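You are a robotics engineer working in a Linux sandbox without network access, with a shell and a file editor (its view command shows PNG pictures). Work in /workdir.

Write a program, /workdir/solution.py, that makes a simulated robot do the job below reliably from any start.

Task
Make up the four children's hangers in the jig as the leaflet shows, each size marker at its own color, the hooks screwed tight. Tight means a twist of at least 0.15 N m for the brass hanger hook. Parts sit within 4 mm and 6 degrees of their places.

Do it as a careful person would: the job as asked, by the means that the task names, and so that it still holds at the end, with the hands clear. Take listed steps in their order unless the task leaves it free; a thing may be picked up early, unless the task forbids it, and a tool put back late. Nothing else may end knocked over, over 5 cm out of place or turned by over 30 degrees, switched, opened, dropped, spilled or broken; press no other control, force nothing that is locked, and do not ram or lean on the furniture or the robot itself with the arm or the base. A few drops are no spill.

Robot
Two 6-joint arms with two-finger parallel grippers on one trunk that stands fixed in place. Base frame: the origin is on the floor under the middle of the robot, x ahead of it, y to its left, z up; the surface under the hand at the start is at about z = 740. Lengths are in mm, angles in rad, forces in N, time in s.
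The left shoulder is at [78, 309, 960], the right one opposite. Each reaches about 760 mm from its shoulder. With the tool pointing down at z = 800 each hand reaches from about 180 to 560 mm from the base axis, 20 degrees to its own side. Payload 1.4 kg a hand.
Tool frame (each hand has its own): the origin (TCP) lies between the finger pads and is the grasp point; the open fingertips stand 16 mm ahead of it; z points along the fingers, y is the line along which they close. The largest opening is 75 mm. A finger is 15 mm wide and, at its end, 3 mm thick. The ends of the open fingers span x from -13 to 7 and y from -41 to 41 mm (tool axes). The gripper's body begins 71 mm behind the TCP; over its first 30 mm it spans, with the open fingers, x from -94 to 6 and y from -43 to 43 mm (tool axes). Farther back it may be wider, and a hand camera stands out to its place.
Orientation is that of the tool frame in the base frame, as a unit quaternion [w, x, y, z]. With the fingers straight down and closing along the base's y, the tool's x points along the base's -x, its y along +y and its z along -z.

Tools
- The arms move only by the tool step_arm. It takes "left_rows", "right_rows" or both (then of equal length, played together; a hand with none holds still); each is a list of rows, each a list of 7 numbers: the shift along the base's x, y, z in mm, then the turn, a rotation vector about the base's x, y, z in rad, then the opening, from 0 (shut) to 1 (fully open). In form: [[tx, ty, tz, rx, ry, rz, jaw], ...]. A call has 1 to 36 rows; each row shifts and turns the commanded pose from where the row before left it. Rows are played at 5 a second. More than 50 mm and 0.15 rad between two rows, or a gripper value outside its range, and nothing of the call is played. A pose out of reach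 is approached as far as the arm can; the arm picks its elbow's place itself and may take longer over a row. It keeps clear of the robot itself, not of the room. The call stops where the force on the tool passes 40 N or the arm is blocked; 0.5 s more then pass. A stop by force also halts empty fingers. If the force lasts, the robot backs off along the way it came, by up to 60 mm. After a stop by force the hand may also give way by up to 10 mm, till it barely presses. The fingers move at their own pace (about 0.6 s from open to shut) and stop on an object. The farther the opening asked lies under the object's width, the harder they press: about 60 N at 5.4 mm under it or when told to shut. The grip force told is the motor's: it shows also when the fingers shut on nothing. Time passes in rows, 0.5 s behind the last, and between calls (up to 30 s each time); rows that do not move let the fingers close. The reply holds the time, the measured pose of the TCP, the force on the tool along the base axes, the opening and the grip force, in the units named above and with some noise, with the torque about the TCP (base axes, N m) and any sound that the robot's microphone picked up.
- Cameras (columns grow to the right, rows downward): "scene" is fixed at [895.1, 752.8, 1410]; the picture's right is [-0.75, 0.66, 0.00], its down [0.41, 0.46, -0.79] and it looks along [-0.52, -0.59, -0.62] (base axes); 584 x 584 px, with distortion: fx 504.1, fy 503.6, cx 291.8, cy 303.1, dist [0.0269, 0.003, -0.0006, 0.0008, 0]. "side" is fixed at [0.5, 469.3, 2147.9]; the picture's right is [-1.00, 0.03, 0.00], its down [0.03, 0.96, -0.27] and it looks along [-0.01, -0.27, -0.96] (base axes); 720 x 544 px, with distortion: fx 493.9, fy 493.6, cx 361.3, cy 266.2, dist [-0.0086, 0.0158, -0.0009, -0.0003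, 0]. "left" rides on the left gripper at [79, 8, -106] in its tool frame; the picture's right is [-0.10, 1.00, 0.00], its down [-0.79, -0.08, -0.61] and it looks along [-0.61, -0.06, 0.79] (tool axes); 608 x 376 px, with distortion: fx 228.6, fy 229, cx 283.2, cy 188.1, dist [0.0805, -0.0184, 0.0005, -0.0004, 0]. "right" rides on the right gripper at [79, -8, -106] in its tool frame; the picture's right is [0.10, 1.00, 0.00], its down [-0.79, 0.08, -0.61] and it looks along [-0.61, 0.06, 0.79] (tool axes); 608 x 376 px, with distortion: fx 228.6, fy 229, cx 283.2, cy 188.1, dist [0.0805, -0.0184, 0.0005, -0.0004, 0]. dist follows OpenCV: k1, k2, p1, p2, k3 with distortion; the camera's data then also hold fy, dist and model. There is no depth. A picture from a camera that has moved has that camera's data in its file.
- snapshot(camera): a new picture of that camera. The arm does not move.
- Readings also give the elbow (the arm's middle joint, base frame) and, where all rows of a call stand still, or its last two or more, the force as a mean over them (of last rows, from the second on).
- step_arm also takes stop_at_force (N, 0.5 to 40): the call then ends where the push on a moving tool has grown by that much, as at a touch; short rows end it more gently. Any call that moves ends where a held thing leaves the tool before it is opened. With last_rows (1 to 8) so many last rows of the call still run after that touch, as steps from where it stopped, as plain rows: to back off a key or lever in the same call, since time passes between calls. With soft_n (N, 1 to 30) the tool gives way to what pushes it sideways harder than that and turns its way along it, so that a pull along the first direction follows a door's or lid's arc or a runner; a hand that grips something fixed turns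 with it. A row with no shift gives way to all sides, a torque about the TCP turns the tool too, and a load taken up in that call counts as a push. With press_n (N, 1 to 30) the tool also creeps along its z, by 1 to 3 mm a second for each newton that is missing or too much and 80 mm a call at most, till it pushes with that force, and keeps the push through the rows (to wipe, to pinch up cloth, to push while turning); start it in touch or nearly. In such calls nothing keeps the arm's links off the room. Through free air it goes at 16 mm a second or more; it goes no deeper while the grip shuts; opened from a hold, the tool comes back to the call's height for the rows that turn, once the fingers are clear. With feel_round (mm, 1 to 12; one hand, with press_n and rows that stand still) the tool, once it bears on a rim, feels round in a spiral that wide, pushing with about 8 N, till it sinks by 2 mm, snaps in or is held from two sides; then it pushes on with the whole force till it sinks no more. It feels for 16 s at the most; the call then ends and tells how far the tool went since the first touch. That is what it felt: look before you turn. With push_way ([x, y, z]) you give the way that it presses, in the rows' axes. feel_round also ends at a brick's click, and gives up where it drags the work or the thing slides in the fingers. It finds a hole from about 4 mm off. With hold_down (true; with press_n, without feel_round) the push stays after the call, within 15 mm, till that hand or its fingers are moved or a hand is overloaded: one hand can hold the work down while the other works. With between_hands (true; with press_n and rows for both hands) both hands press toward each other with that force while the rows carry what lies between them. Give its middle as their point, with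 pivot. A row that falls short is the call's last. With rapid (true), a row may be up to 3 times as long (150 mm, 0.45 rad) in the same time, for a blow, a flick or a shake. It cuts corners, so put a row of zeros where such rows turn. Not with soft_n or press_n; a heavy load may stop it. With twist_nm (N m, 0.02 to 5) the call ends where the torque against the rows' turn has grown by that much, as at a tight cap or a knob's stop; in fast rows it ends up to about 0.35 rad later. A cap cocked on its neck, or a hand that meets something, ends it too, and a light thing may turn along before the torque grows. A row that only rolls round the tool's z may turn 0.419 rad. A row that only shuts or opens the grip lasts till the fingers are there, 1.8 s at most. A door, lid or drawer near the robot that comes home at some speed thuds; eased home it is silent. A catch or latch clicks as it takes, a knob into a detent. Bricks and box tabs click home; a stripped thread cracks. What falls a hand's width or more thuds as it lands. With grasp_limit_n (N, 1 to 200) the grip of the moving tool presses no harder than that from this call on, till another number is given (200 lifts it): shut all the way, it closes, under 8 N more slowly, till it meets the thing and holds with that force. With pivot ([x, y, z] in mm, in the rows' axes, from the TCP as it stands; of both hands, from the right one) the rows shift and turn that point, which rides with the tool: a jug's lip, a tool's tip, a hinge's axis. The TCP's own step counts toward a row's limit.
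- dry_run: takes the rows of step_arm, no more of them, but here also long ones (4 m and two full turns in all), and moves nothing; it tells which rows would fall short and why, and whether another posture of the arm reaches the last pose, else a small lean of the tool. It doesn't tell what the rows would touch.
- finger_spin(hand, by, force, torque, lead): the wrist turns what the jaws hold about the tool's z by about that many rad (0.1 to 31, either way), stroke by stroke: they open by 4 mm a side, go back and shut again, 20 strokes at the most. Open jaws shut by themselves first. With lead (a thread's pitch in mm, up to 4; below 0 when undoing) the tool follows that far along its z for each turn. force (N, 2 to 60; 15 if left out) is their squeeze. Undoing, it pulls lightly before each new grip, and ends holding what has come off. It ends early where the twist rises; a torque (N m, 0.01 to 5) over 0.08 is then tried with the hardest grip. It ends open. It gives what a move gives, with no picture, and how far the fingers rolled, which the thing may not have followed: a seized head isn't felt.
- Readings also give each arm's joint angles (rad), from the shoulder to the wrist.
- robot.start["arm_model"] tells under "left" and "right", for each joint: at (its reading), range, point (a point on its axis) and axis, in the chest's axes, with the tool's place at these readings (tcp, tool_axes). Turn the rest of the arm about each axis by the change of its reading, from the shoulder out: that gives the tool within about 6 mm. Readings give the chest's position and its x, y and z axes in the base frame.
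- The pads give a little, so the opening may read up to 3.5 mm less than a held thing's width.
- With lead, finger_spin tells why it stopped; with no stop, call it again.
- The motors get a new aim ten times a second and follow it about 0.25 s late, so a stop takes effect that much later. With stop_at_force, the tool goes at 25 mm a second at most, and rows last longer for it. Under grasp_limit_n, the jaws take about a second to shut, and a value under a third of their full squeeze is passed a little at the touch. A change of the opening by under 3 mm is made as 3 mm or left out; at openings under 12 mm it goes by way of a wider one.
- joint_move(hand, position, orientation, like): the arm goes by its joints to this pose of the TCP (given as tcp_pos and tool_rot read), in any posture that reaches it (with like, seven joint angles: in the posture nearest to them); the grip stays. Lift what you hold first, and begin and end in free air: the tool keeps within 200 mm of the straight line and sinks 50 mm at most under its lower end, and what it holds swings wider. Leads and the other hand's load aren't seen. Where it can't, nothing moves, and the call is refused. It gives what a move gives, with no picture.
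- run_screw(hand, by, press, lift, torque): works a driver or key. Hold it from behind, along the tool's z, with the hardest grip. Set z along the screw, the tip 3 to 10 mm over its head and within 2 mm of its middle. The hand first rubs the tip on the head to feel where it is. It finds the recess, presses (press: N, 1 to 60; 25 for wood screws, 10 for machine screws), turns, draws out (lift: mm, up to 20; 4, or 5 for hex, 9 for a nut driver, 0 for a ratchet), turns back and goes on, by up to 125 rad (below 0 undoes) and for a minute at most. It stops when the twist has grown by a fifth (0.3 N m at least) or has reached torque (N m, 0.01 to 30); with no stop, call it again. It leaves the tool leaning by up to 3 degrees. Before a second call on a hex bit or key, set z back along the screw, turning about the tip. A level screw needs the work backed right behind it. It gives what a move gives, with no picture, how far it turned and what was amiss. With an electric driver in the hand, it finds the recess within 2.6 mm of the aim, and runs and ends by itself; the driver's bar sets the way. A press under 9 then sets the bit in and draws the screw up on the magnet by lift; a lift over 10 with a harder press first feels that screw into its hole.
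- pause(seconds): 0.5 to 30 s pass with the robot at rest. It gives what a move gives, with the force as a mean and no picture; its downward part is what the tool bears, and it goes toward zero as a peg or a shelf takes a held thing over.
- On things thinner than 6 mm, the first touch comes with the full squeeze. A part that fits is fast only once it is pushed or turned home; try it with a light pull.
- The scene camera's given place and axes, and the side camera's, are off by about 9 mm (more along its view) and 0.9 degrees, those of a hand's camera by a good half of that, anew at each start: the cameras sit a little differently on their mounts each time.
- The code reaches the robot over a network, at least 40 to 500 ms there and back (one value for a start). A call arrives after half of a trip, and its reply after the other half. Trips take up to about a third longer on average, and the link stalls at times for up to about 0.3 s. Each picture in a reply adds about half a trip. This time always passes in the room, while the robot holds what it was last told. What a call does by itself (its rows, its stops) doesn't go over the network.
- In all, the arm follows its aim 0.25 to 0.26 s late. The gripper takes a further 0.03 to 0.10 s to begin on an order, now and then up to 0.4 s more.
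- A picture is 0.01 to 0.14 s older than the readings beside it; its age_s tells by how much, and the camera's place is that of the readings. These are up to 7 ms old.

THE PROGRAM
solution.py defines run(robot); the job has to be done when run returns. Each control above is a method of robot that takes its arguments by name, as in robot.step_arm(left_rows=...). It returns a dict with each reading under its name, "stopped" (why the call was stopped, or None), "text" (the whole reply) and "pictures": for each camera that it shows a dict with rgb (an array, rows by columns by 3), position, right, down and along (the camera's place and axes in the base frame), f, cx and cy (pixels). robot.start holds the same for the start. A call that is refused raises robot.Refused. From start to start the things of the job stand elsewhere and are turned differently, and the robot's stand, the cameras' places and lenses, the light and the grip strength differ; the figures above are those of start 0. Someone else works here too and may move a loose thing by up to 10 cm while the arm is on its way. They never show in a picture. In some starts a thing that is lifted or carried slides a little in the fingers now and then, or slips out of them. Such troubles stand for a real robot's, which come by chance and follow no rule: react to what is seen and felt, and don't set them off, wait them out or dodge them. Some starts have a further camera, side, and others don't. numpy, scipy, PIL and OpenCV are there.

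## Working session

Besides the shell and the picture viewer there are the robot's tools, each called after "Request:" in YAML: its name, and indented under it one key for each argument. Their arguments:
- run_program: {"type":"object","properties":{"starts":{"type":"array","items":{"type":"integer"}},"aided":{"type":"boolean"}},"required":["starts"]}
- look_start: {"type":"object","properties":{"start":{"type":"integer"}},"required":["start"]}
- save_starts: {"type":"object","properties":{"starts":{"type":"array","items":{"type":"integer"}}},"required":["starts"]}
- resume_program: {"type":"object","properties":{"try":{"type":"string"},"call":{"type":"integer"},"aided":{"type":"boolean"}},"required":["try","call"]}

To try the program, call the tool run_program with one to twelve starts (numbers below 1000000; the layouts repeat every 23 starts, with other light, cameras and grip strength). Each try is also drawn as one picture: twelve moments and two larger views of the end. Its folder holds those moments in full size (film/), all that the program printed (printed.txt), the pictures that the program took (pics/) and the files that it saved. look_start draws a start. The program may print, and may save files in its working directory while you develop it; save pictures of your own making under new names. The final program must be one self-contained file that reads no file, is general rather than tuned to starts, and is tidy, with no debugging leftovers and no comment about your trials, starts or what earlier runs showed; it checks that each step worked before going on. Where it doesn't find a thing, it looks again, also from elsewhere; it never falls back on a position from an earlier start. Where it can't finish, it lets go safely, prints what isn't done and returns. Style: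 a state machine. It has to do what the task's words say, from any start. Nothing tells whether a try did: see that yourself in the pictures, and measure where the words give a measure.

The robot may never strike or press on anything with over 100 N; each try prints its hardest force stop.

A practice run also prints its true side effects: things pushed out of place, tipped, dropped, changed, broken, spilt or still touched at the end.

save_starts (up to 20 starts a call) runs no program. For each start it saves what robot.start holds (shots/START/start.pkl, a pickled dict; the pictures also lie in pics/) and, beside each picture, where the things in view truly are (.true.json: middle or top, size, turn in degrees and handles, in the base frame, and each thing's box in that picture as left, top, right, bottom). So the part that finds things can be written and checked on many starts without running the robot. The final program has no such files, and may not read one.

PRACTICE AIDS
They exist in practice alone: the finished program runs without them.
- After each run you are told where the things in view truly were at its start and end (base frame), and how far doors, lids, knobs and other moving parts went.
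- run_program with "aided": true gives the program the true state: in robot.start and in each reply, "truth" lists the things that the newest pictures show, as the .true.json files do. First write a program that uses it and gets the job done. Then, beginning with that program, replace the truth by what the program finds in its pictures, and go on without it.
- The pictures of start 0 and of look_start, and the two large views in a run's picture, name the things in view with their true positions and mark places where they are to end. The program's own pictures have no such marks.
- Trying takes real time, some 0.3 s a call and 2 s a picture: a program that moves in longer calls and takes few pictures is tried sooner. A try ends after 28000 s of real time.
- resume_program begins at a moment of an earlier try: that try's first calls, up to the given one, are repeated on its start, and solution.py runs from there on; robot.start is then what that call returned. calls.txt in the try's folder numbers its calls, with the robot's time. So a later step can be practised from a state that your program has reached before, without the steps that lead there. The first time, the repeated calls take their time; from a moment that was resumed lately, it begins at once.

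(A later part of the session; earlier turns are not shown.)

```bash
cd /workdir && cat src/f_arm.py
```

```text
# ======================================================================================
# Moving an arm
# ======================================================================================

class Setback(Exception):
    """A step did not work out; the state machine looks again and takes it up anew."""


class Arm:
    """One arm. Poses given to it are true poses in the room; it corrects for the arm's errors."""

    def __init__(self, robot, hand, world):
        self.robot, self.hand, self.world, self.rig = robot, hand, world, world.rig
        self.note(robot.start)
        self.command, self.jaw, self.limit = self.read, self.opening, None
        self.held, self.hold = None, np.eye(4)
        self.margin = 0.12
        world.arms[hand] = self

    def note(self, reply):
        w, x, y, z = reply[self.hand + "_tool_rot"]
        self.read = pose(reply[self.hand + "_tcp_pos"], Rotation.from_quat([x, y, z, w]).as_matrix())
        self.force = np.array(reply[self.hand + "_ft_force"], float)
        self.moment = np.array(reply[self.hand + "_moment"], float)
        self.opening = float(reply[self.hand + "_opening"])

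    @property
    def tool(self):
        return self.rig.true_tool(self.hand, self.read)

    @property
    def aim(self):
        """The true pose that the arm is told to take; against a touch it lies beyond the tool."""
        return self.rig.true_tool(self.hand, self.command)

    def room(self, tool):
        """How far the joints are from their ends, both as they read and as they truly stand."""
        return min(joint_room(self.rig.read_joints(self.hand, tool)), joint_room(backward(self.hand, tool)))

    def solids(self, tool=None, opening=None):
        tool = self.tool if tool is None else tool
        solids = hand_solids(self.hand, tool, self.opening if opening is None else opening)
        return solids + ([(self.held.shape, tool @ self.hold)] if self.held else [])

    def as_read(self, tool):
        joints = self.rig.read_joints(self.hand, tool)
        if joint_room(joints) < 0:
            raise Setback("a pose is out of reach")
        return forward(self.hand, joints)[0]

    def send(self, goals, jaws=None, **options):
        """Play one row for each goal (a pose as the arm reads it). Tells whether the call was stopped."""
        jaws = [self.jaw] * len(goals) if jaws is None else jaws
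        for first in range(0, len(goals), 36):
            rows, before = [], self.command
            for goal, jaw in zip(goals[first:first + 36], jaws[first:first + 36]):
                step = np.r_[goal[:3, 3] - before[:3, 3], turn_vector(goal[:3, :3] @ before[:3, :3].T)]
                rows.append([*map(float, step.round(5)), float(np.clip(jaw / WIDEST, 0, 1))])
                before, self.jaw = goal, jaw
            reply = self.robot.step_arm(**{self.hand + "_rows": rows}, **options)
            self.note(reply)
            self.command = before
            if reply["stopped"] or "as far as the arm can" in reply["text"]:
                self.command = self.read
                return reply["stopped"] or "fell short"
        return None

    def follow(self, waypoints, pace=30.0, spin=0.13, rest=0, **options):
        """Go straight from one pose (as read) to the next."""
        goals = [self.command]
        for point in waypoints:
            start, (length, angle) = goals[-1], apart(goals[-1], point)
            count = max(1, math.ceil(max(length / pace, angle / spin) - 1e-6))
            goals += [blend(start, point, (k + 1) / count) for k in range(count)]
        return self.send(goals[1:] + goals[-1:] * rest, **options)

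    def line(self, tool, pace=15.0, **options):
        """Go straight to a pose."""
        start, (length, angle) = self.aim, apart(self.aim, tool)
        count = max(1, int(max(length / 40, angle / 0.25)))
        return self.follow([self.as_read(blend(start, tool, (k + 1) / count)) for k in range(count)], pace, **options)

    def push(self, shift, pace=5.0, **options):
        """Shift the aim, keeping whatever pressure there is."""
        return self.follow([shifted(self.command, shift)], pace, **options)

    def settle(self, tool, tolerance=0.5):
        """In free air, correct until the readings say that the tool is there."""
        goal = self.as_read(tool)
        for _ in range(4):
            length, angle = apart(self.read, goal)
            if length < tolerance and angle < 0.6 * DEG * max(1.0, tolerance):
                break
            turned = goal[:3, :3] @ self.read[:3, :3].T @ self.command[:3, :3]
            self.follow([pose(self.command[:3, 3] + goal[:3, 3] - self.read[:3, 3], turned)], 10.0, rest=1)
            self.command = goal

    def jaws(self, opening):
        if abs(opening - self.jaw) > 0.5:
            self.send([self.command] * 3, [opening] * 3)

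    def shut(self, force):
        self.send([self.command] * 5, [0.0] * 5, grasp_limit_n=force)

    def look(self):
        data = self.robot.snapshot(camera=self.hand)["pictures"][self.hand]
        return View(data, self.hand, self.opening, self.held and (self.held.shape, self.hold))

    def observe(self):
        """A picture that is aligned with the fixtures."""
        view = self.look()
        self.world.learn(view)
        return view

    def clearance(self, tool, obstacles, opening=None, enough=15.0):
        solids = self.solids(tool, opening)
        return gap(solids, obstacles, min(enough, self.world.headroom(solids)))

    def sweep(self, a, b):
        """Joint angles on the way from one posture to another."""
        count = max(1, math.ceil(np.abs(b - a).max() / 0.07))
        return [a + (b - a) * (k + 1) / count for k in range(count)]

    def raised(self, tool, height):
        """A posture above this pose, drawn in toward the arm's base as far as reach demands."""
        inward = unit((arm_base(self.hand) - tool[:3, 3]) * (1, 1, 0))
        for back in range(0, 260, 10):
            above = shifted(tool, EZ * height + inward * back)
            if self.room(above) > self.margin:
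                return self.rig.read_joints(self.hand, above)
        return None

    def route(self, tool):
        """Postures that lead to the pose with room to spare, over things where need be; None if there is no way."""
        obstacles = self.world.obstacles(self)
        start, end = backward(self.hand, self.command), self.rig.read_joints(self.hand, tool)
        if start is None or joint_room(end) < 0:
            return None
        here = self.aim
        first, last = self.clearance(here, obstacles), self.clearance(tool, obstacles)
        floor = max(here[2, 3], tool[2, 3])
        for height in (None, 0, 30, 60, 100, 140, 190):
            stops = [] if height is None else [self.raised(p, floor + height - p[2, 3]) for p in (here, tool)]
            if any(stop is None for stop in stops):
                continue
            stops = [start] + stops + [end]
            way = [joints for a, b in zip(stops, stops[1:]) for joints in self.sweep(a, b)]
            for joints in way:
                at = forward(self.hand, joints + self.rig.joint_errors(self.hand, joints))[0]
                wanted = min(12.0, first - 1 + 0.15 * apart(at, here)[0], last - 1 + 0.15 * apart(at, tool)[0])
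                if self.clearance(at, obstacles, enough=max(wanted, 1.0)) < wanted:
                    break
            else:
                return way
        return None

    def travel(self, tool):
        """Go to a pose through free air."""
        way = self.route(tool)
        if way is None:
            raise Setback("no free way for the %s hand" % self.hand)
        poses = [forward(self.hand, joints)[0] for joints in way]
        if self.follow(poses, 40.0, rest=1):
            raise Setback("the %s hand was stopped on its way" % self.hand)
        if apart(self.read, self.command)[0] > 4:
            self.settle(tool, 2.0)

    def facing(self, target, distance, yaw, pitch=0.0, roll=0.0):
        """The pose from which the camera has the target in the free middle of its picture."""
        axes = tool_axes(yaw, pitch, roll)
        sight = unit((-0.38, -0.06 * SIDE[self.hand], 0.92))
        return pose(target - axes @ (sight * distance + MOUNT[self.hand][:3, 3]), axes)

    def bearing(self, point):
        return heading(point - arm_base(self.hand))

    def vantage(self, target, distance, yaw, pitch=0.0, roll=0.0):
        """A free pose near the one asked for from which the camera faces the target, or None."""
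        obstacles = self.world.obstacles(self)
        options = itertools.product((0, -20, 20, 45, 70, 100), (0, 6, 12, 18, 26, 34), (0, 15, 30, 50))
        for farther, lean, back in sorted(options, key=lambda o: abs(o[0]) / 20 + o[1] / 6 + o[2] / 10):
            outward = self.bearing(target)
            heads = yaw - np.clip(wrap(yaw - outward), -back * DEG, back * DEG)
            tool = self.facing(target, distance + farther, heads, pitch, roll)
            tool = turned_about(tool, target, turn(-level(outward + math.pi / 2) * lean * DEG))
            if self.room(tool) > self.margin and self.clearance(tool, obstacles) > 12:
                return tool
        return None
```

```bash
cd /workdir && cat src/g_world.py src/h_parts.py src/i_grips.py src/j_skills.py
```

```text
# ======================================================================================
# What is known of the work place
# ======================================================================================

class Part:
    """A thing of the job. Its pose is kept against a fixture, so that it moves with what is learnt of that."""

    def __init__(self, kind, rig, anchor, frame, grade):
        self.kind, self.shape, self.rig = kind, SHAPES[kind], rig
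        self.grade, self.slot, self.trials = grade, None, 0
        self.put(frame, anchor)

    def put(self, frame, anchor=None):
        self.anchor = anchor or self.anchor
        self.local = inverse(self.rig.pose_of(self.anchor)) @ frame

    @property
    def pose(self):
        return self.rig.pose_of(self.anchor) @ self.local

    @property
    def at(self):
        return apply(self.pose, self.shape.middle)

    @property
    def solid(self):
        return self.shape, self.pose


class World:
    def __init__(self):
        self.rig = Rig()
        self.arms, self.white = {}, {}
        self.parts, self.patches = [], []
        self.unknown = [(Shape([box(150, 900, -700, 900, 0, 125, None, 60)]), pose(EZ * TABLE))]

    def fixture(self, name):
        return self.rig.pose_of(name)

    def add(self, kind, anchor, frame, grade=0.0):
        self.parts.append(Part(kind, self.rig, anchor, frame, grade))
        return self.parts[-1]

    def standing(self):
        """The parts that no hand holds."""
        held = [arm.held for arm in self.arms.values()]
        return [part for part in self.parts if part not in held]

    def solids(self, but=()):
        solids = [(PEGS_ALONE if name == "mat" else SHAPES[name], self.fixture(name)) for name in self.rig.fixtures if name not in but]
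        return solids + [part.solid for part in self.standing() if part not in but]

    def obstacles(self, arm, but=()):
        others = [solid for other in self.arms.values() if other is not arm and other not in but for solid in other.solids()]
        return self.unknown + self.solids(but) + others

    def screens(self, rig, values):
        """The hanger bodies, which hide much of the fixtures; until they are found, they are taken to be in the rack."""
        bodies = [rig.pose_of(part.anchor, values) @ part.local for part in self.standing() if part.kind == "body"]
        if not self.parts and "rack" in rig.fixtures:
            bodies = [rig.pose_of("rack", values) @ pose((0, y, PLATE)) for y in RACK_SLOTS]
        return [(SHAPES["body"], frame) for frame in bodies]

    def learn(self, view):
        self.rig.learn(view, list(self.rig.fixtures), self.screens)

    def ground(self, points, rim=0.0):
        """The height of the table, or of a fixture's plate, under points; plates count as wider by `rim`."""
        heights = np.full(np.shape(points)[:-1], TABLE)
        for name in self.rig.fixtures:
            over = (np.abs(apply(inverse(self.fixture(name)), points)[..., :2]) < SHAPES[name].high[:2] + rim).all(-1)
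            heights = np.where(over, TABLE + (JIG_PLATE if name == "jig" else PLATE), heights)
        return heights

    def headroom(self, solids):
        """How high above the ground the lowest of these solids is."""
        points = np.vstack([apply(frame, shape.points) for shape, frame in solids])
        points = points[points[:, 2] < points[:, 2].min() + JIG_PLATE]
        return float((points[:, 2] - self.ground(points, 1.5)).min())

    def likeness(self, view, kind):
        """For each pixel, from 0 to 1, how much its colour is that of this kind of part."""
        chroma = view.chroma - self.white[view.hand]
        shares, misses = [], []
        for ground in GROUND_HUES:
            way, rest = np.float32(HUES[kind]) - ground, chroma - ground
            shares.append(rest @ way / (way @ way))
            misses.append(np.abs(rest @ unit((way[1], -way[0]))))
        share = np.minimum(*shares)
        return np.float32(np.clip((share - 0.3) / 0.35, 0, 1) * np.clip((0.12 + 0.13 * share - np.minimum(*misses)) / 0.1, 0, 1))


# ======================================================================================
# Finding the fixtures
# ======================================================================================

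def ground_map(view, image, z, xs, ys):
    """An image of the view laid out on a level at height z, and where the view shows that level."""
    points = np.stack(np.broadcast_arrays(xs[:, None], ys[None, :], float(z)), -1)
    pixels, shown = view.locate(points)
    return view.sample(image, pixels), shown


def table_hue(views):
    """The colour cast of a camera, read from the bare table."""
    hues = []
    for view in views:
        image = np.dstack([view.chroma, view.smooth.mean(2)])
        values, shown = ground_map(view, image, TABLE, np.arange(330, 640, 6), np.arange(-400, 750, 6))
        values = values[shown]
        hues.append(values[values[:, 2] > np.median(values[:, 2]), :2])
    return np.median(np.vstack(hues), 0)


def scan_plate(view, name, count):
    """Likely places (merit, x, y, yaw) of a fixture's plate in a picture."""
    step, shape = 4.0, SHAPES[name]
    xs, ys = np.arange(80, 880, step), np.arange(-560, 860, step)
    colours, shown = ground_map(view, np.log(view.smooth + 8), TABLE + PLATE, xs, ys)
    green = cv2.blur(colours @ np.float32([-0.5, 1, -0.5]), (3, 3))
    dark = -cv2.blur(colours.mean(2), (3, 3))
    layers = np.stack([green / 0.12, dark / 0.6] if name != "jig" else [dark / 0.6, (dark - 5 * green) / 0.6])
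    rim = Marks.rectangle(shape.low[0], shape.high[0], shape.low[1], shape.high[1], 0, "any", 24)
    edge, found = 48, []
    size = len(xs) - 2 * edge, len(ys) - 2 * edge
    for yaw in np.arange(0, 180, 5) * DEG:
        merit = np.zeros(size, np.float32)
        for at, out in zip(rim.at, rim.out):
            probes = [np.round((turn(EZ * yaw) @ (at + out * k))[:2] / step).astype(int) + edge for k in (-10, 10)]
            inner, outer = (np.s_[..., i:i + size[0], j:j + size[1]] for i, j in probes)
            merit += np.clip((layers[inner] - layers[outer]).min(0), -0.3, 1) * (shown[inner] & shown[outer])
        i, j = np.unravel_index(merit.argmax(), size)
        found.append((merit[i, j] / len(rim), xs[i + edge], ys[j + edge], wrap(yaw, math.pi)))
    best = []
    for place in sorted(found, reverse=True):
        if all(math.dist(place[1:3], other[1:3]) > 40 or abs(wrap(place[3] - other[3], math.pi)) > 15 * DEG for other in best):
            best.append(place)
    return best[:count]


def find_fixture(world, name, views, within):
    """Try the likeliest places of a fixture on these views and keep the one that agrees best."""
    shape = PLAIN_JIG if name == "jig" else SHAPES[name]
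    places = [(place, view) for view in views for place in scan_plate(view, name, 3) if within[0] < place[2] < within[1]]
    best, tried = (0.0, None, None), []
    for (_, x, y, yaw), source in sorted(places, key=lambda pair: -pair[0][0]):
        if len(tried) >= 5 or best[0] > 0.6 or any(math.dist((x, y), t[:2]) < 25 and abs(wrap(yaw - t[2], math.pi)) < 8 * DEG for t in tried):
            continue
        tried.append((x, y, yaw))
        trial, copies = world.rig.copy(), [copy.copy(view) for view in sorted(views, key=lambda v: v is not source)]
        trial.place(name, shape, (x, y, yaw))
        for view in copies:
            trial.learn(view, list(trial.fixtures), world.screens)
        seen = [view.seen[name] for view in copies if name in view.seen]
        merit = sum(seen) / (len(seen) + 0.3)
        if merit > best[0]:
            best = merit, trial.values[trial.fixtures[name]], source
    if best[0] < 0.35:
        return False
    world.rig.place(name, shape, best[1])
    for view in sorted(views, key=lambda v: v is not best[2]):
        world.learn(view)
    return True


def read_patches(world, views):
    """Find the jig's strip, and which colour lies at each slot. Tells whether that is plain to see."""
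    spots = np.array([[[(k * (x + dx), k * -57, JIG_PLATE) for dx in range(-20, 21, 8)] for x in SLOTS] for k in (1, -1)])
    votes = np.zeros((2, 4, 4))
    for view in views:
        pixels, shown = view.locate(apply(world.fixture("jig"), spots.reshape(8, -1, 3)))
        for k, colour in enumerate(COLOURS):
            votes[..., k] += (view.sample(world.likeness(view, colour), pixels) * shown).mean(1).reshape(2, 4)
    readings = [(votes[side, range(4), order], side, order) for side in (0, 1) for order in itertools.permutations(range(4))]
    support, side, order = max(readings, key=lambda reading: reading[0].sum())
    if support.min() < 0.5:
        return False
    world.patches = [COLOURS[k] for k in order]
    world.rig.place("jig", SHAPES["jig"], world.rig.values[world.rig.fixtures["jig"]] + (0, 0, side * math.pi))
    return True


# ======================================================================================
# Finding and measuring parts
# ======================================================================================

PLAUSIBLE, SURE = 0.42, 0.62
ANY_POSE = np.array([5, 5, 5, 12 * DEG, 12 * DEG, 12 * DEG])
SAME_LEVEL = np.array([5, 5, 0.3, 0.5 * DEG, 0.5 * DEG, 6 * DEG])


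def fit(shape, frame, views, spread, screens=(), spans=(3, 2.5, 2, 2), axes=np.eye(3)):
    """Lay a shape on the edges in the views; spread is how far it may shift and turn along these axes.

    Gives its pose and the share of its edges that agree, which is None where too little of it shows."""
    total, judged = np.zeros(6), []
    for span in spans:
        centre = apply(frame, shape.middle)
        basis, sureness, pull, judged = twists_at(centre, axes), np.diag(spread ** -2.0), -total / spread ** 2, []
        for view in views:
            marks = view.visible(shape, frame, screens)
            if len(marks) >= 8:
                errors, slopes, weights = view.match(marks, span)
                slopes = twist_slopes(marks, slopes) @ basis
                sureness += slopes.T * weights @ slopes / 0.7 ** 2
                pull -= slopes.T * weights @ errors / 0.7 ** 2
                judged.append((errors, weights))
        step = np.linalg.solve(sureness, pull)
        total += step
        frame = shifted(turned_about(frame, centre, turn(axes @ step[3:])), axes @ step[:3])
    return frame, agreement(*np.hstack(judged)) if judged else None


class Hunt:
    """A search by colour and edges for one kind of part in some views."""

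    def __init__(self, world, kind, views, but=()):
        self.world, self.kind, self.shape, self.screens = world, kind, SHAPES[kind], world.solids(but)
        self.maps = {view: world.likeness(view, kind) for view in views}
        self.open = {view: ~view.blind for view in views}
        self.random = np.random.default_rng(0)
        self.rule_out(STRIP, world.fixture("jig"))
        for part in world.standing():
            if part not in but and math.dist(HUES[part.kind], HUES[kind]) < 0.45:
                self.rule_out(*part.solid)

    def rule_out(self, shape, frame):
        for view, free in self.open.items():
            free &= ~view.cover(shape, inverse(view.camera) @ frame, 1)

    def nearest_views(self, point):
        """Up to four views that show the point from near by, and from different sides where there is a choice."""
        around = point + 12 * np.vstack([np.eye(3), -np.eye(3)])
        rest, chosen = [view for view in self.maps if view.locate(around)[1].mean() > 0.6], []
        while rest and len(chosen) < 4:
            chosen.append(min(rest, key=lambda v: norm(v.eye - point) + sum(max(0, 90 - norm(v.eye - c.eye)) for c in chosen)))
            rest.remove(chosen[-1])
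        return chosen

    def merit(self, views, positions, rotations, blur):
        """For each trial pose, how much of the shape falls on its colour."""
        points = positions[:, None] + (self.shape.core - self.shape.middle) @ rotations.transpose(0, 2, 1)
        hits, count = 0.0, 0.0
        for view in views:
            pixels, shown = view.locate(points)
            image = np.dstack([cv2.GaussianBlur(self.maps[view] * self.open[view], (0, 0), blur), np.float32(self.open[view])])
            values = view.sample(image, pixels) * shown[..., None]
            hits, count = hits + values[..., 0].sum(1), count + values[..., 1].sum(1)
        return hits / np.maximum(count, 0.7 * len(self.shape.core) * len(views))

    def climb(self, views, positions, rotations):
        """The best pose to be reached from these trials, and its merit."""
        shift, swing = 4.0, 10 * DEG
        for blur in (2.0, 1.6, 1.2, 0.9, 0.7):
            best = np.argsort(-self.merit(views, positions, rotations, blur))[:12]
            picks = np.r_[best, self.random.choice(best, 350)]
            steps = self.random.normal(size=(len(picks), 6)) * (np.arange(len(picks)) >= len(best))[:, None]
            positions = positions[picks] + steps[:, :3] * shift
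            rotations = Rotation.from_rotvec(steps[:, 3:] * swing).as_matrix() @ rotations[picks]
            shift, swing = 0.6 * shift, 0.65 * swing
        merit = self.merit(views, positions, rotations, 0.5)
        return pose(positions[merit.argmax()], rotations[merit.argmax()]) @ pose(-self.shape.middle), merit.max()

    def trials(self, view, pixels, tilt, count=1500):
        """Poses with about this tilt in which the part might rest and show at these pixels."""
        random = self.random
        angles = np.c_[random.uniform(0, 2 * math.pi, count), random.normal(tilt, 6 * DEG, count), random.normal(0, 8 * DEG, count)]
        rotations = Rotation.from_euler("ZXZ", angles).as_matrix()
        core = (self.shape.core - self.shape.middle) @ rotations.transpose(0, 2, 1)
        raised = np.where(random.random(count) < 0.85, random.uniform(1, 12, count), random.uniform(12, 70, count))
        spot = core[np.arange(count), random.integers(core.shape[1], size=count)] * (0.5 if self.kind in DISCS else 1.0)
        heights = TABLE + raised + spot[:, 2] - core[..., 2].min(1)
        return view.on_level(pixels[random.integers(len(pixels), size=count)], heights) - spot, rotations

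    def blobs(self):
        """Patches of the colour over the table that nothing known explains, the likeliest first."""
        found, usual = [], LOOKS_AS_LARGE_AS[self.kind]
        for view, likeness in self.maps.items():
            count, labels, stats, centres = cv2.connectedComponentsWithStats(np.uint8((likeness > 0.4) & self.open[view]))
            for label, place in zip(range(1, count), view.on_level(centres, TABLE + 12)[1:]):
                sight = place - view.eye
                area = stats[label, cv2.CC_STAT_AREA] * (sight @ view.camera[:3, 2]) ** 3 / norm(sight) / view.focal.prod()
                if 200 < place[0] < 850 and -480 < place[1] < 800 and norm(sight) < 560 and 0.2 * usual < area < 6 * usual:
                    rank = abs(math.log(area / usual)) + norm(sight) / 200 - likeness[labels == label].mean()
                    found.append((rank, view, place, np.argwhere(labels == label)[:, ::-1]))
        return [blob[1:] for blob in sorted(found, key=lambda blob: blob[0])]

    def judge(self, views, frame, spans=(3, 2.5, 2, 2)):
        """A grade from 0 to 1 for how well edges and colours bear a pose out, and the fitted pose."""
        frame, agreed = fit(self.shape, frame, views, ANY_POSE, self.screens, spans)
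        merit = self.merit(views, apply(frame, self.shape.middle)[None], frame[None, :3, :3], 0.5)[0]
        possible = -5 < lowest([(self.shape, frame)]) - TABLE < 110
        return possible * (agreed or 0.0) * min(1.0, 0.2 + merit / 0.7), frame

    def measure(self, frame):
        """The best grade and pose near this one; a disc is tried at other tilts too."""
        centre = apply(frame, self.shape.middle)
        views = self.nearest_views(centre)
        if not views:
            return 0.0, frame
        results = [self.judge(views, frame)]
        if self.kind in DISCS and (results[0][0] < 0.8 or tilt_of(frame) > 5 * DEG):
            tilts = (22,) if self.kind == "ring" else (30, 60, 90)
            axes = [np.eye(3)] + [turn(level(k * math.pi / 3) * t * DEG) for t in tilts for k in range(3 if t == 90 else 6)]
            rough = [self.judge(views[:3], pose(centre, rotation), (3, 2)) for rotation in axes]
            results += [self.judge(views, start) for _, start in [rough[0]] + sorted(rough[1:], key=lambda r: -r[0])[:2]]
        return max(results, key=lambda result: result[0] + 0.03 * abs(result[1][2, 2]) * (self.kind in DISCS))

    def find(self, wanted):
        """Grades and poses of up to so many parts that are not yet known."""
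        found, failed = [], []
        for view, place, pixels in self.blobs():
            while sum(grade > SURE for grade, _ in found) < wanted and len(failed) < 6 + 3 * wanted:
                pixels = pixels[self.open[view][pixels[:, 1], pixels[:, 0]]]
                if len(pixels) < 14 or sum(norm(place - other) < 25 for other in failed) > 1:
                    break
                views = [view] + [other for other in self.nearest_views(place) if other is not view][:3]
                tilts = (0,) if self.kind in DISCS else (0, math.pi / 2, -math.pi / 2)
                climbs = [self.climb(views, *self.trials(view, pixels, tilt)) for tilt in tilts]
                enough = max(0.25, 0.75 * max(merit for _, merit in climbs))
                grade, frame = max([(0.0, None)] + [self.measure(frame) for frame, merit in climbs if merit > enough], key=lambda r: r[0])
                if grade < PLAUSIBLE:
                    failed.append(place)
                    break
                found.append((grade, frame))
                self.rule_out(self.shape, frame)
        return sorted(found, key=lambda result: -result[0])[:wanted]


def at_rest(world, kind, frame):
    """A pose with what is known of how things rest: a disc that is nearly flat on the ground is flat on it."""
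    if kind not in DISCS:
        return frame
    if frame[2, 2] < 0:
        frame = frame @ pose(rotation=turn(EX * math.pi))
    height = world.ground(frame[:3, 3]) + SHAPES[kind].high[2]
    if tilt_of(frame) < 9 * DEG and abs(frame[2, 3] - height) < 3.5:
        return pose((*frame[:2, 3], height))
    return frame


def take_stock(world, views):
    """Measure the loose parts that these views show anew, drop those that are gone, and seek the missing ones."""
    for kind, total in COUNTS.items():
        for part in [part for part in world.standing() if part.kind == kind and part.slot is None]:
            showing = [view for view in views if view.shows_well(*part.solid)]
            if showing:
                part.grade, frame = Hunt(world, kind, showing, [part]).measure(part.pose)
                part.put(at_rest(world, kind, frame))
                if part.grade < PLAUSIBLE:
                    world.parts.remove(part)
        own = [part for part in world.parts if part.kind == kind]
        missing = total - sum(part.grade > SURE for part in own)
        for grade, frame in Hunt(world, kind, views).find(missing) if missing > 0 else []:
            own.append(world.add(kind, "rack" if kind == "body" else "mat", at_rest(world, kind, frame), grade))
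        for part in sorted(own, key=lambda part: -part.grade)[total:]:
            world.parts.remove(part)


# ======================================================================================
# Ways to take hold of a part
# ======================================================================================

class Grip:
    """A pose of the tool at a part, with the opening to come with and the width that the fingers will meet."""

    def __init__(self, part, tool, opening, width, cost):
        self.part, self.tool, self.opening, self.width, self.cost = part, tool, opening, width, cost
        self.hold = inverse(tool) @ part.pose


def pad_at(point, axes, depth):
    """The tool's pose with this point between its pads, so far behind the fingertips."""
    return pose(point - axes @ (-0.5, 0, FINGERTIP - depth), axes)


def body_grips(part):
    for flip, pitch, aside in itertools.product((0, math.pi), (0, 8, 16, 24, 32, 38), (0, 12)):
        tool = pad_at(level(flip) * -aside + EZ * (BODY_TOP - 7), tool_axes(flip, pitch * DEG), 5)
        yield Grip(part, part.pose @ tool, 28.0, BODY_WIDTH, pitch / 8 + aside / 6)


def disc_grips(part, pitches=(0, 10, 20, 28, 35)):
    """Across the rim, with the fingertips near the lower face."""
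    radius, half = part.shape.high[0], part.shape.high[2]
    for yaw, pitch, raised in itertools.product(np.arange(0, 360, 15) * DEG, pitches, (0, 2)):
        tool = pad_at(EZ * (min(0.0, 6.0 - half) + raised), tool_axes(yaw, pitch * DEG), 3.3 + 0.02 * pitch)
        for spare in (16, 9):
            yield Grip(part, part.pose @ tool, 2 * radius + spare, 2 * radius, pitch / 10 + raised + (16 - spare) / 5)


def strain(arm, tool):
    """A cost for a pose that is awkward for the arm."""
    joints = backward(arm.hand, tool)
    return 0.35 * abs(joints[5]) + 0.1 / (arm.room(tool) + 0.02)


def best_grip(arm, grips, usable=lambda grip: True):
    """The cheapest grip that the arm can reach from above with room round the fingers, or None."""
    world, ranked, best = arm.world, [], (np.inf, None)
    for grip in grips:
        if joint_room(backward(arm.hand, grip.tool)) > arm.margin and min(arm.room(shifted(grip.tool, EZ * z)) for z in (0, HOVER)) > arm.margin:
            ranked.append((grip.cost + strain(arm, grip.tool), grip))
    for cost, grip in sorted(ranked, key=lambda pair: pair[0]):
        if cost > best[0]:
            break
        obstacles = world.solids([grip.part])
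        if world.headroom(arm.solids(grip.tool, grip.opening) + arm.solids(grip.tool, grip.width)) < 0.3:
            continue
        free = min(gap(arm.solids(shifted(grip.tool, EZ * z), grip.opening), obstacles, 6.0) for z in (0, 12, HOVER))
        free = min(free, gap(arm.solids(grip.tool, (grip.opening + grip.width) / 2)[:2], obstacles, 6.0) + 1)
        cost += 0.12 * (6.0 - free) ** 2
        if free > 0.5 and cost < best[0] and usable(grip):
            best = cost, grip
    return best[1]


def loop_grips(part, pitches=(0,)):
    """Along the hook's axis, with the top of the loop flat between the pads."""
    for flip, pitch in itertools.product((0, math.pi), pitches):
        tool = pad_at(loop_point(math.pi / 2), tool_axes(flip, pitch * DEG), 14)
        yield Grip(part, part.pose @ tool, 24.0, WIRE, pitch / 5)


# ======================================================================================
# Looking closely, picking up and putting down
# ======================================================================================

IN_FINGERS = np.array([4, 0.4, 3, 1.5 * DEG, 10 * DEG, 1.5 * DEG])


def look_round(arm, point, distance=210.0, sides=(-40, 40)):
    """Aligned views of a point from several sides."""
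    views = []
    for side in sides:
        tool = arm.vantage(point, distance, arm.bearing(point) + side * DEG, 8 * DEG)
        if tool is not None:
            arm.travel(tool)
            views.append(arm.observe())
    return views


def look_again(arm, part):
    """Measure a part once more from where the hand is; it has to be about where it was."""
    view = arm.observe()
    frame, agreed = fit(*part.solid, [view], SAME_LEVEL, arm.world.solids([part]), (5, 3, 2, 2))
    if (agreed or 0) < 0.35:
        raise Setback("the %s is not where it was" % part.kind)
    moved = apply(frame, part.shape.middle) - part.at
    print("  again", part.kind, agreed, moved, view.seen)
    part.put(shifted(part.pose, moved) if part.kind in DISCS else frame)


def look_at_load(arm, view=None):
    """Measure how the held part sits in the fingers."""
    view = view or arm.observe()
    view.mask_gripper(2, load=False)
    frame, agreed = fit(arm.held.shape, view.tool @ arm.hold, [view], IN_FINGERS, (), (7, 4, 3, 2, 2), view.tool[:3, :3])
    print("  load", agreed, difference(inverse(view.tool) @ frame, arm.hold) / [1, 1, 1, DEG, DEG, DEG], (inverse(view.tool) @ frame)[:3, 3], arm.opening)
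    if (agreed or 0) < 0.35:
        raise Setback("the %s does not sit in the fingers as it should" % arm.held.kind)
    arm.hold = inverse(view.tool) @ frame
    view.load = arm.held.shape, arm.hold
    view.mask_gripper(3)


def descend(arm, tool, height=8.0):
    """Come down on a pose; the last piece begins from a corrected place."""
    above = shifted(tool, EZ * height)
    arm.line(above)
    arm.settle(above)
    return arm.push(-EZ * height, 4.0, rest=1)


def pick(arm, grip, force, lift=HOVER):
    part = grip.part
    arm.jaws(grip.opening)
    hover = shifted(grip.tool, EZ * HOVER)
    arm.travel(hover)
    look_again(arm, part)
    descend(arm, part.pose @ inverse(grip.hold), part.shape.high[2] * 2 + 2 if part.kind in DISCS else 14.0)
    print("  at grip", difference(arm.tool, part.pose @ inverse(grip.hold)) / [1, 1, 1, DEG, DEG, DEG], arm.force)
    arm.shut(force)
    if not -3.5 < arm.opening - grip.width < 2.5:
        raise Setback("the fingers missed the %s" % part.kind)
    arm.held, arm.hold = part, inverse(arm.tool) @ part.pose
    arm.hold[1, 3] = grip.hold[1, 3]
    arm.push(EZ * lift, 10.0, rest=1)
    print("  lifted", arm.opening, arm.force)


def let_go(arm, anchor, spare=14.0, lift=HOVER):
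    part, frame = arm.held, arm.tool @ arm.hold
    arm.jaws(arm.opening + spare)
    arm.held = None
    part.put(frame, anchor)
    arm.push(EZ * lift, 10.0, rest=1)
```

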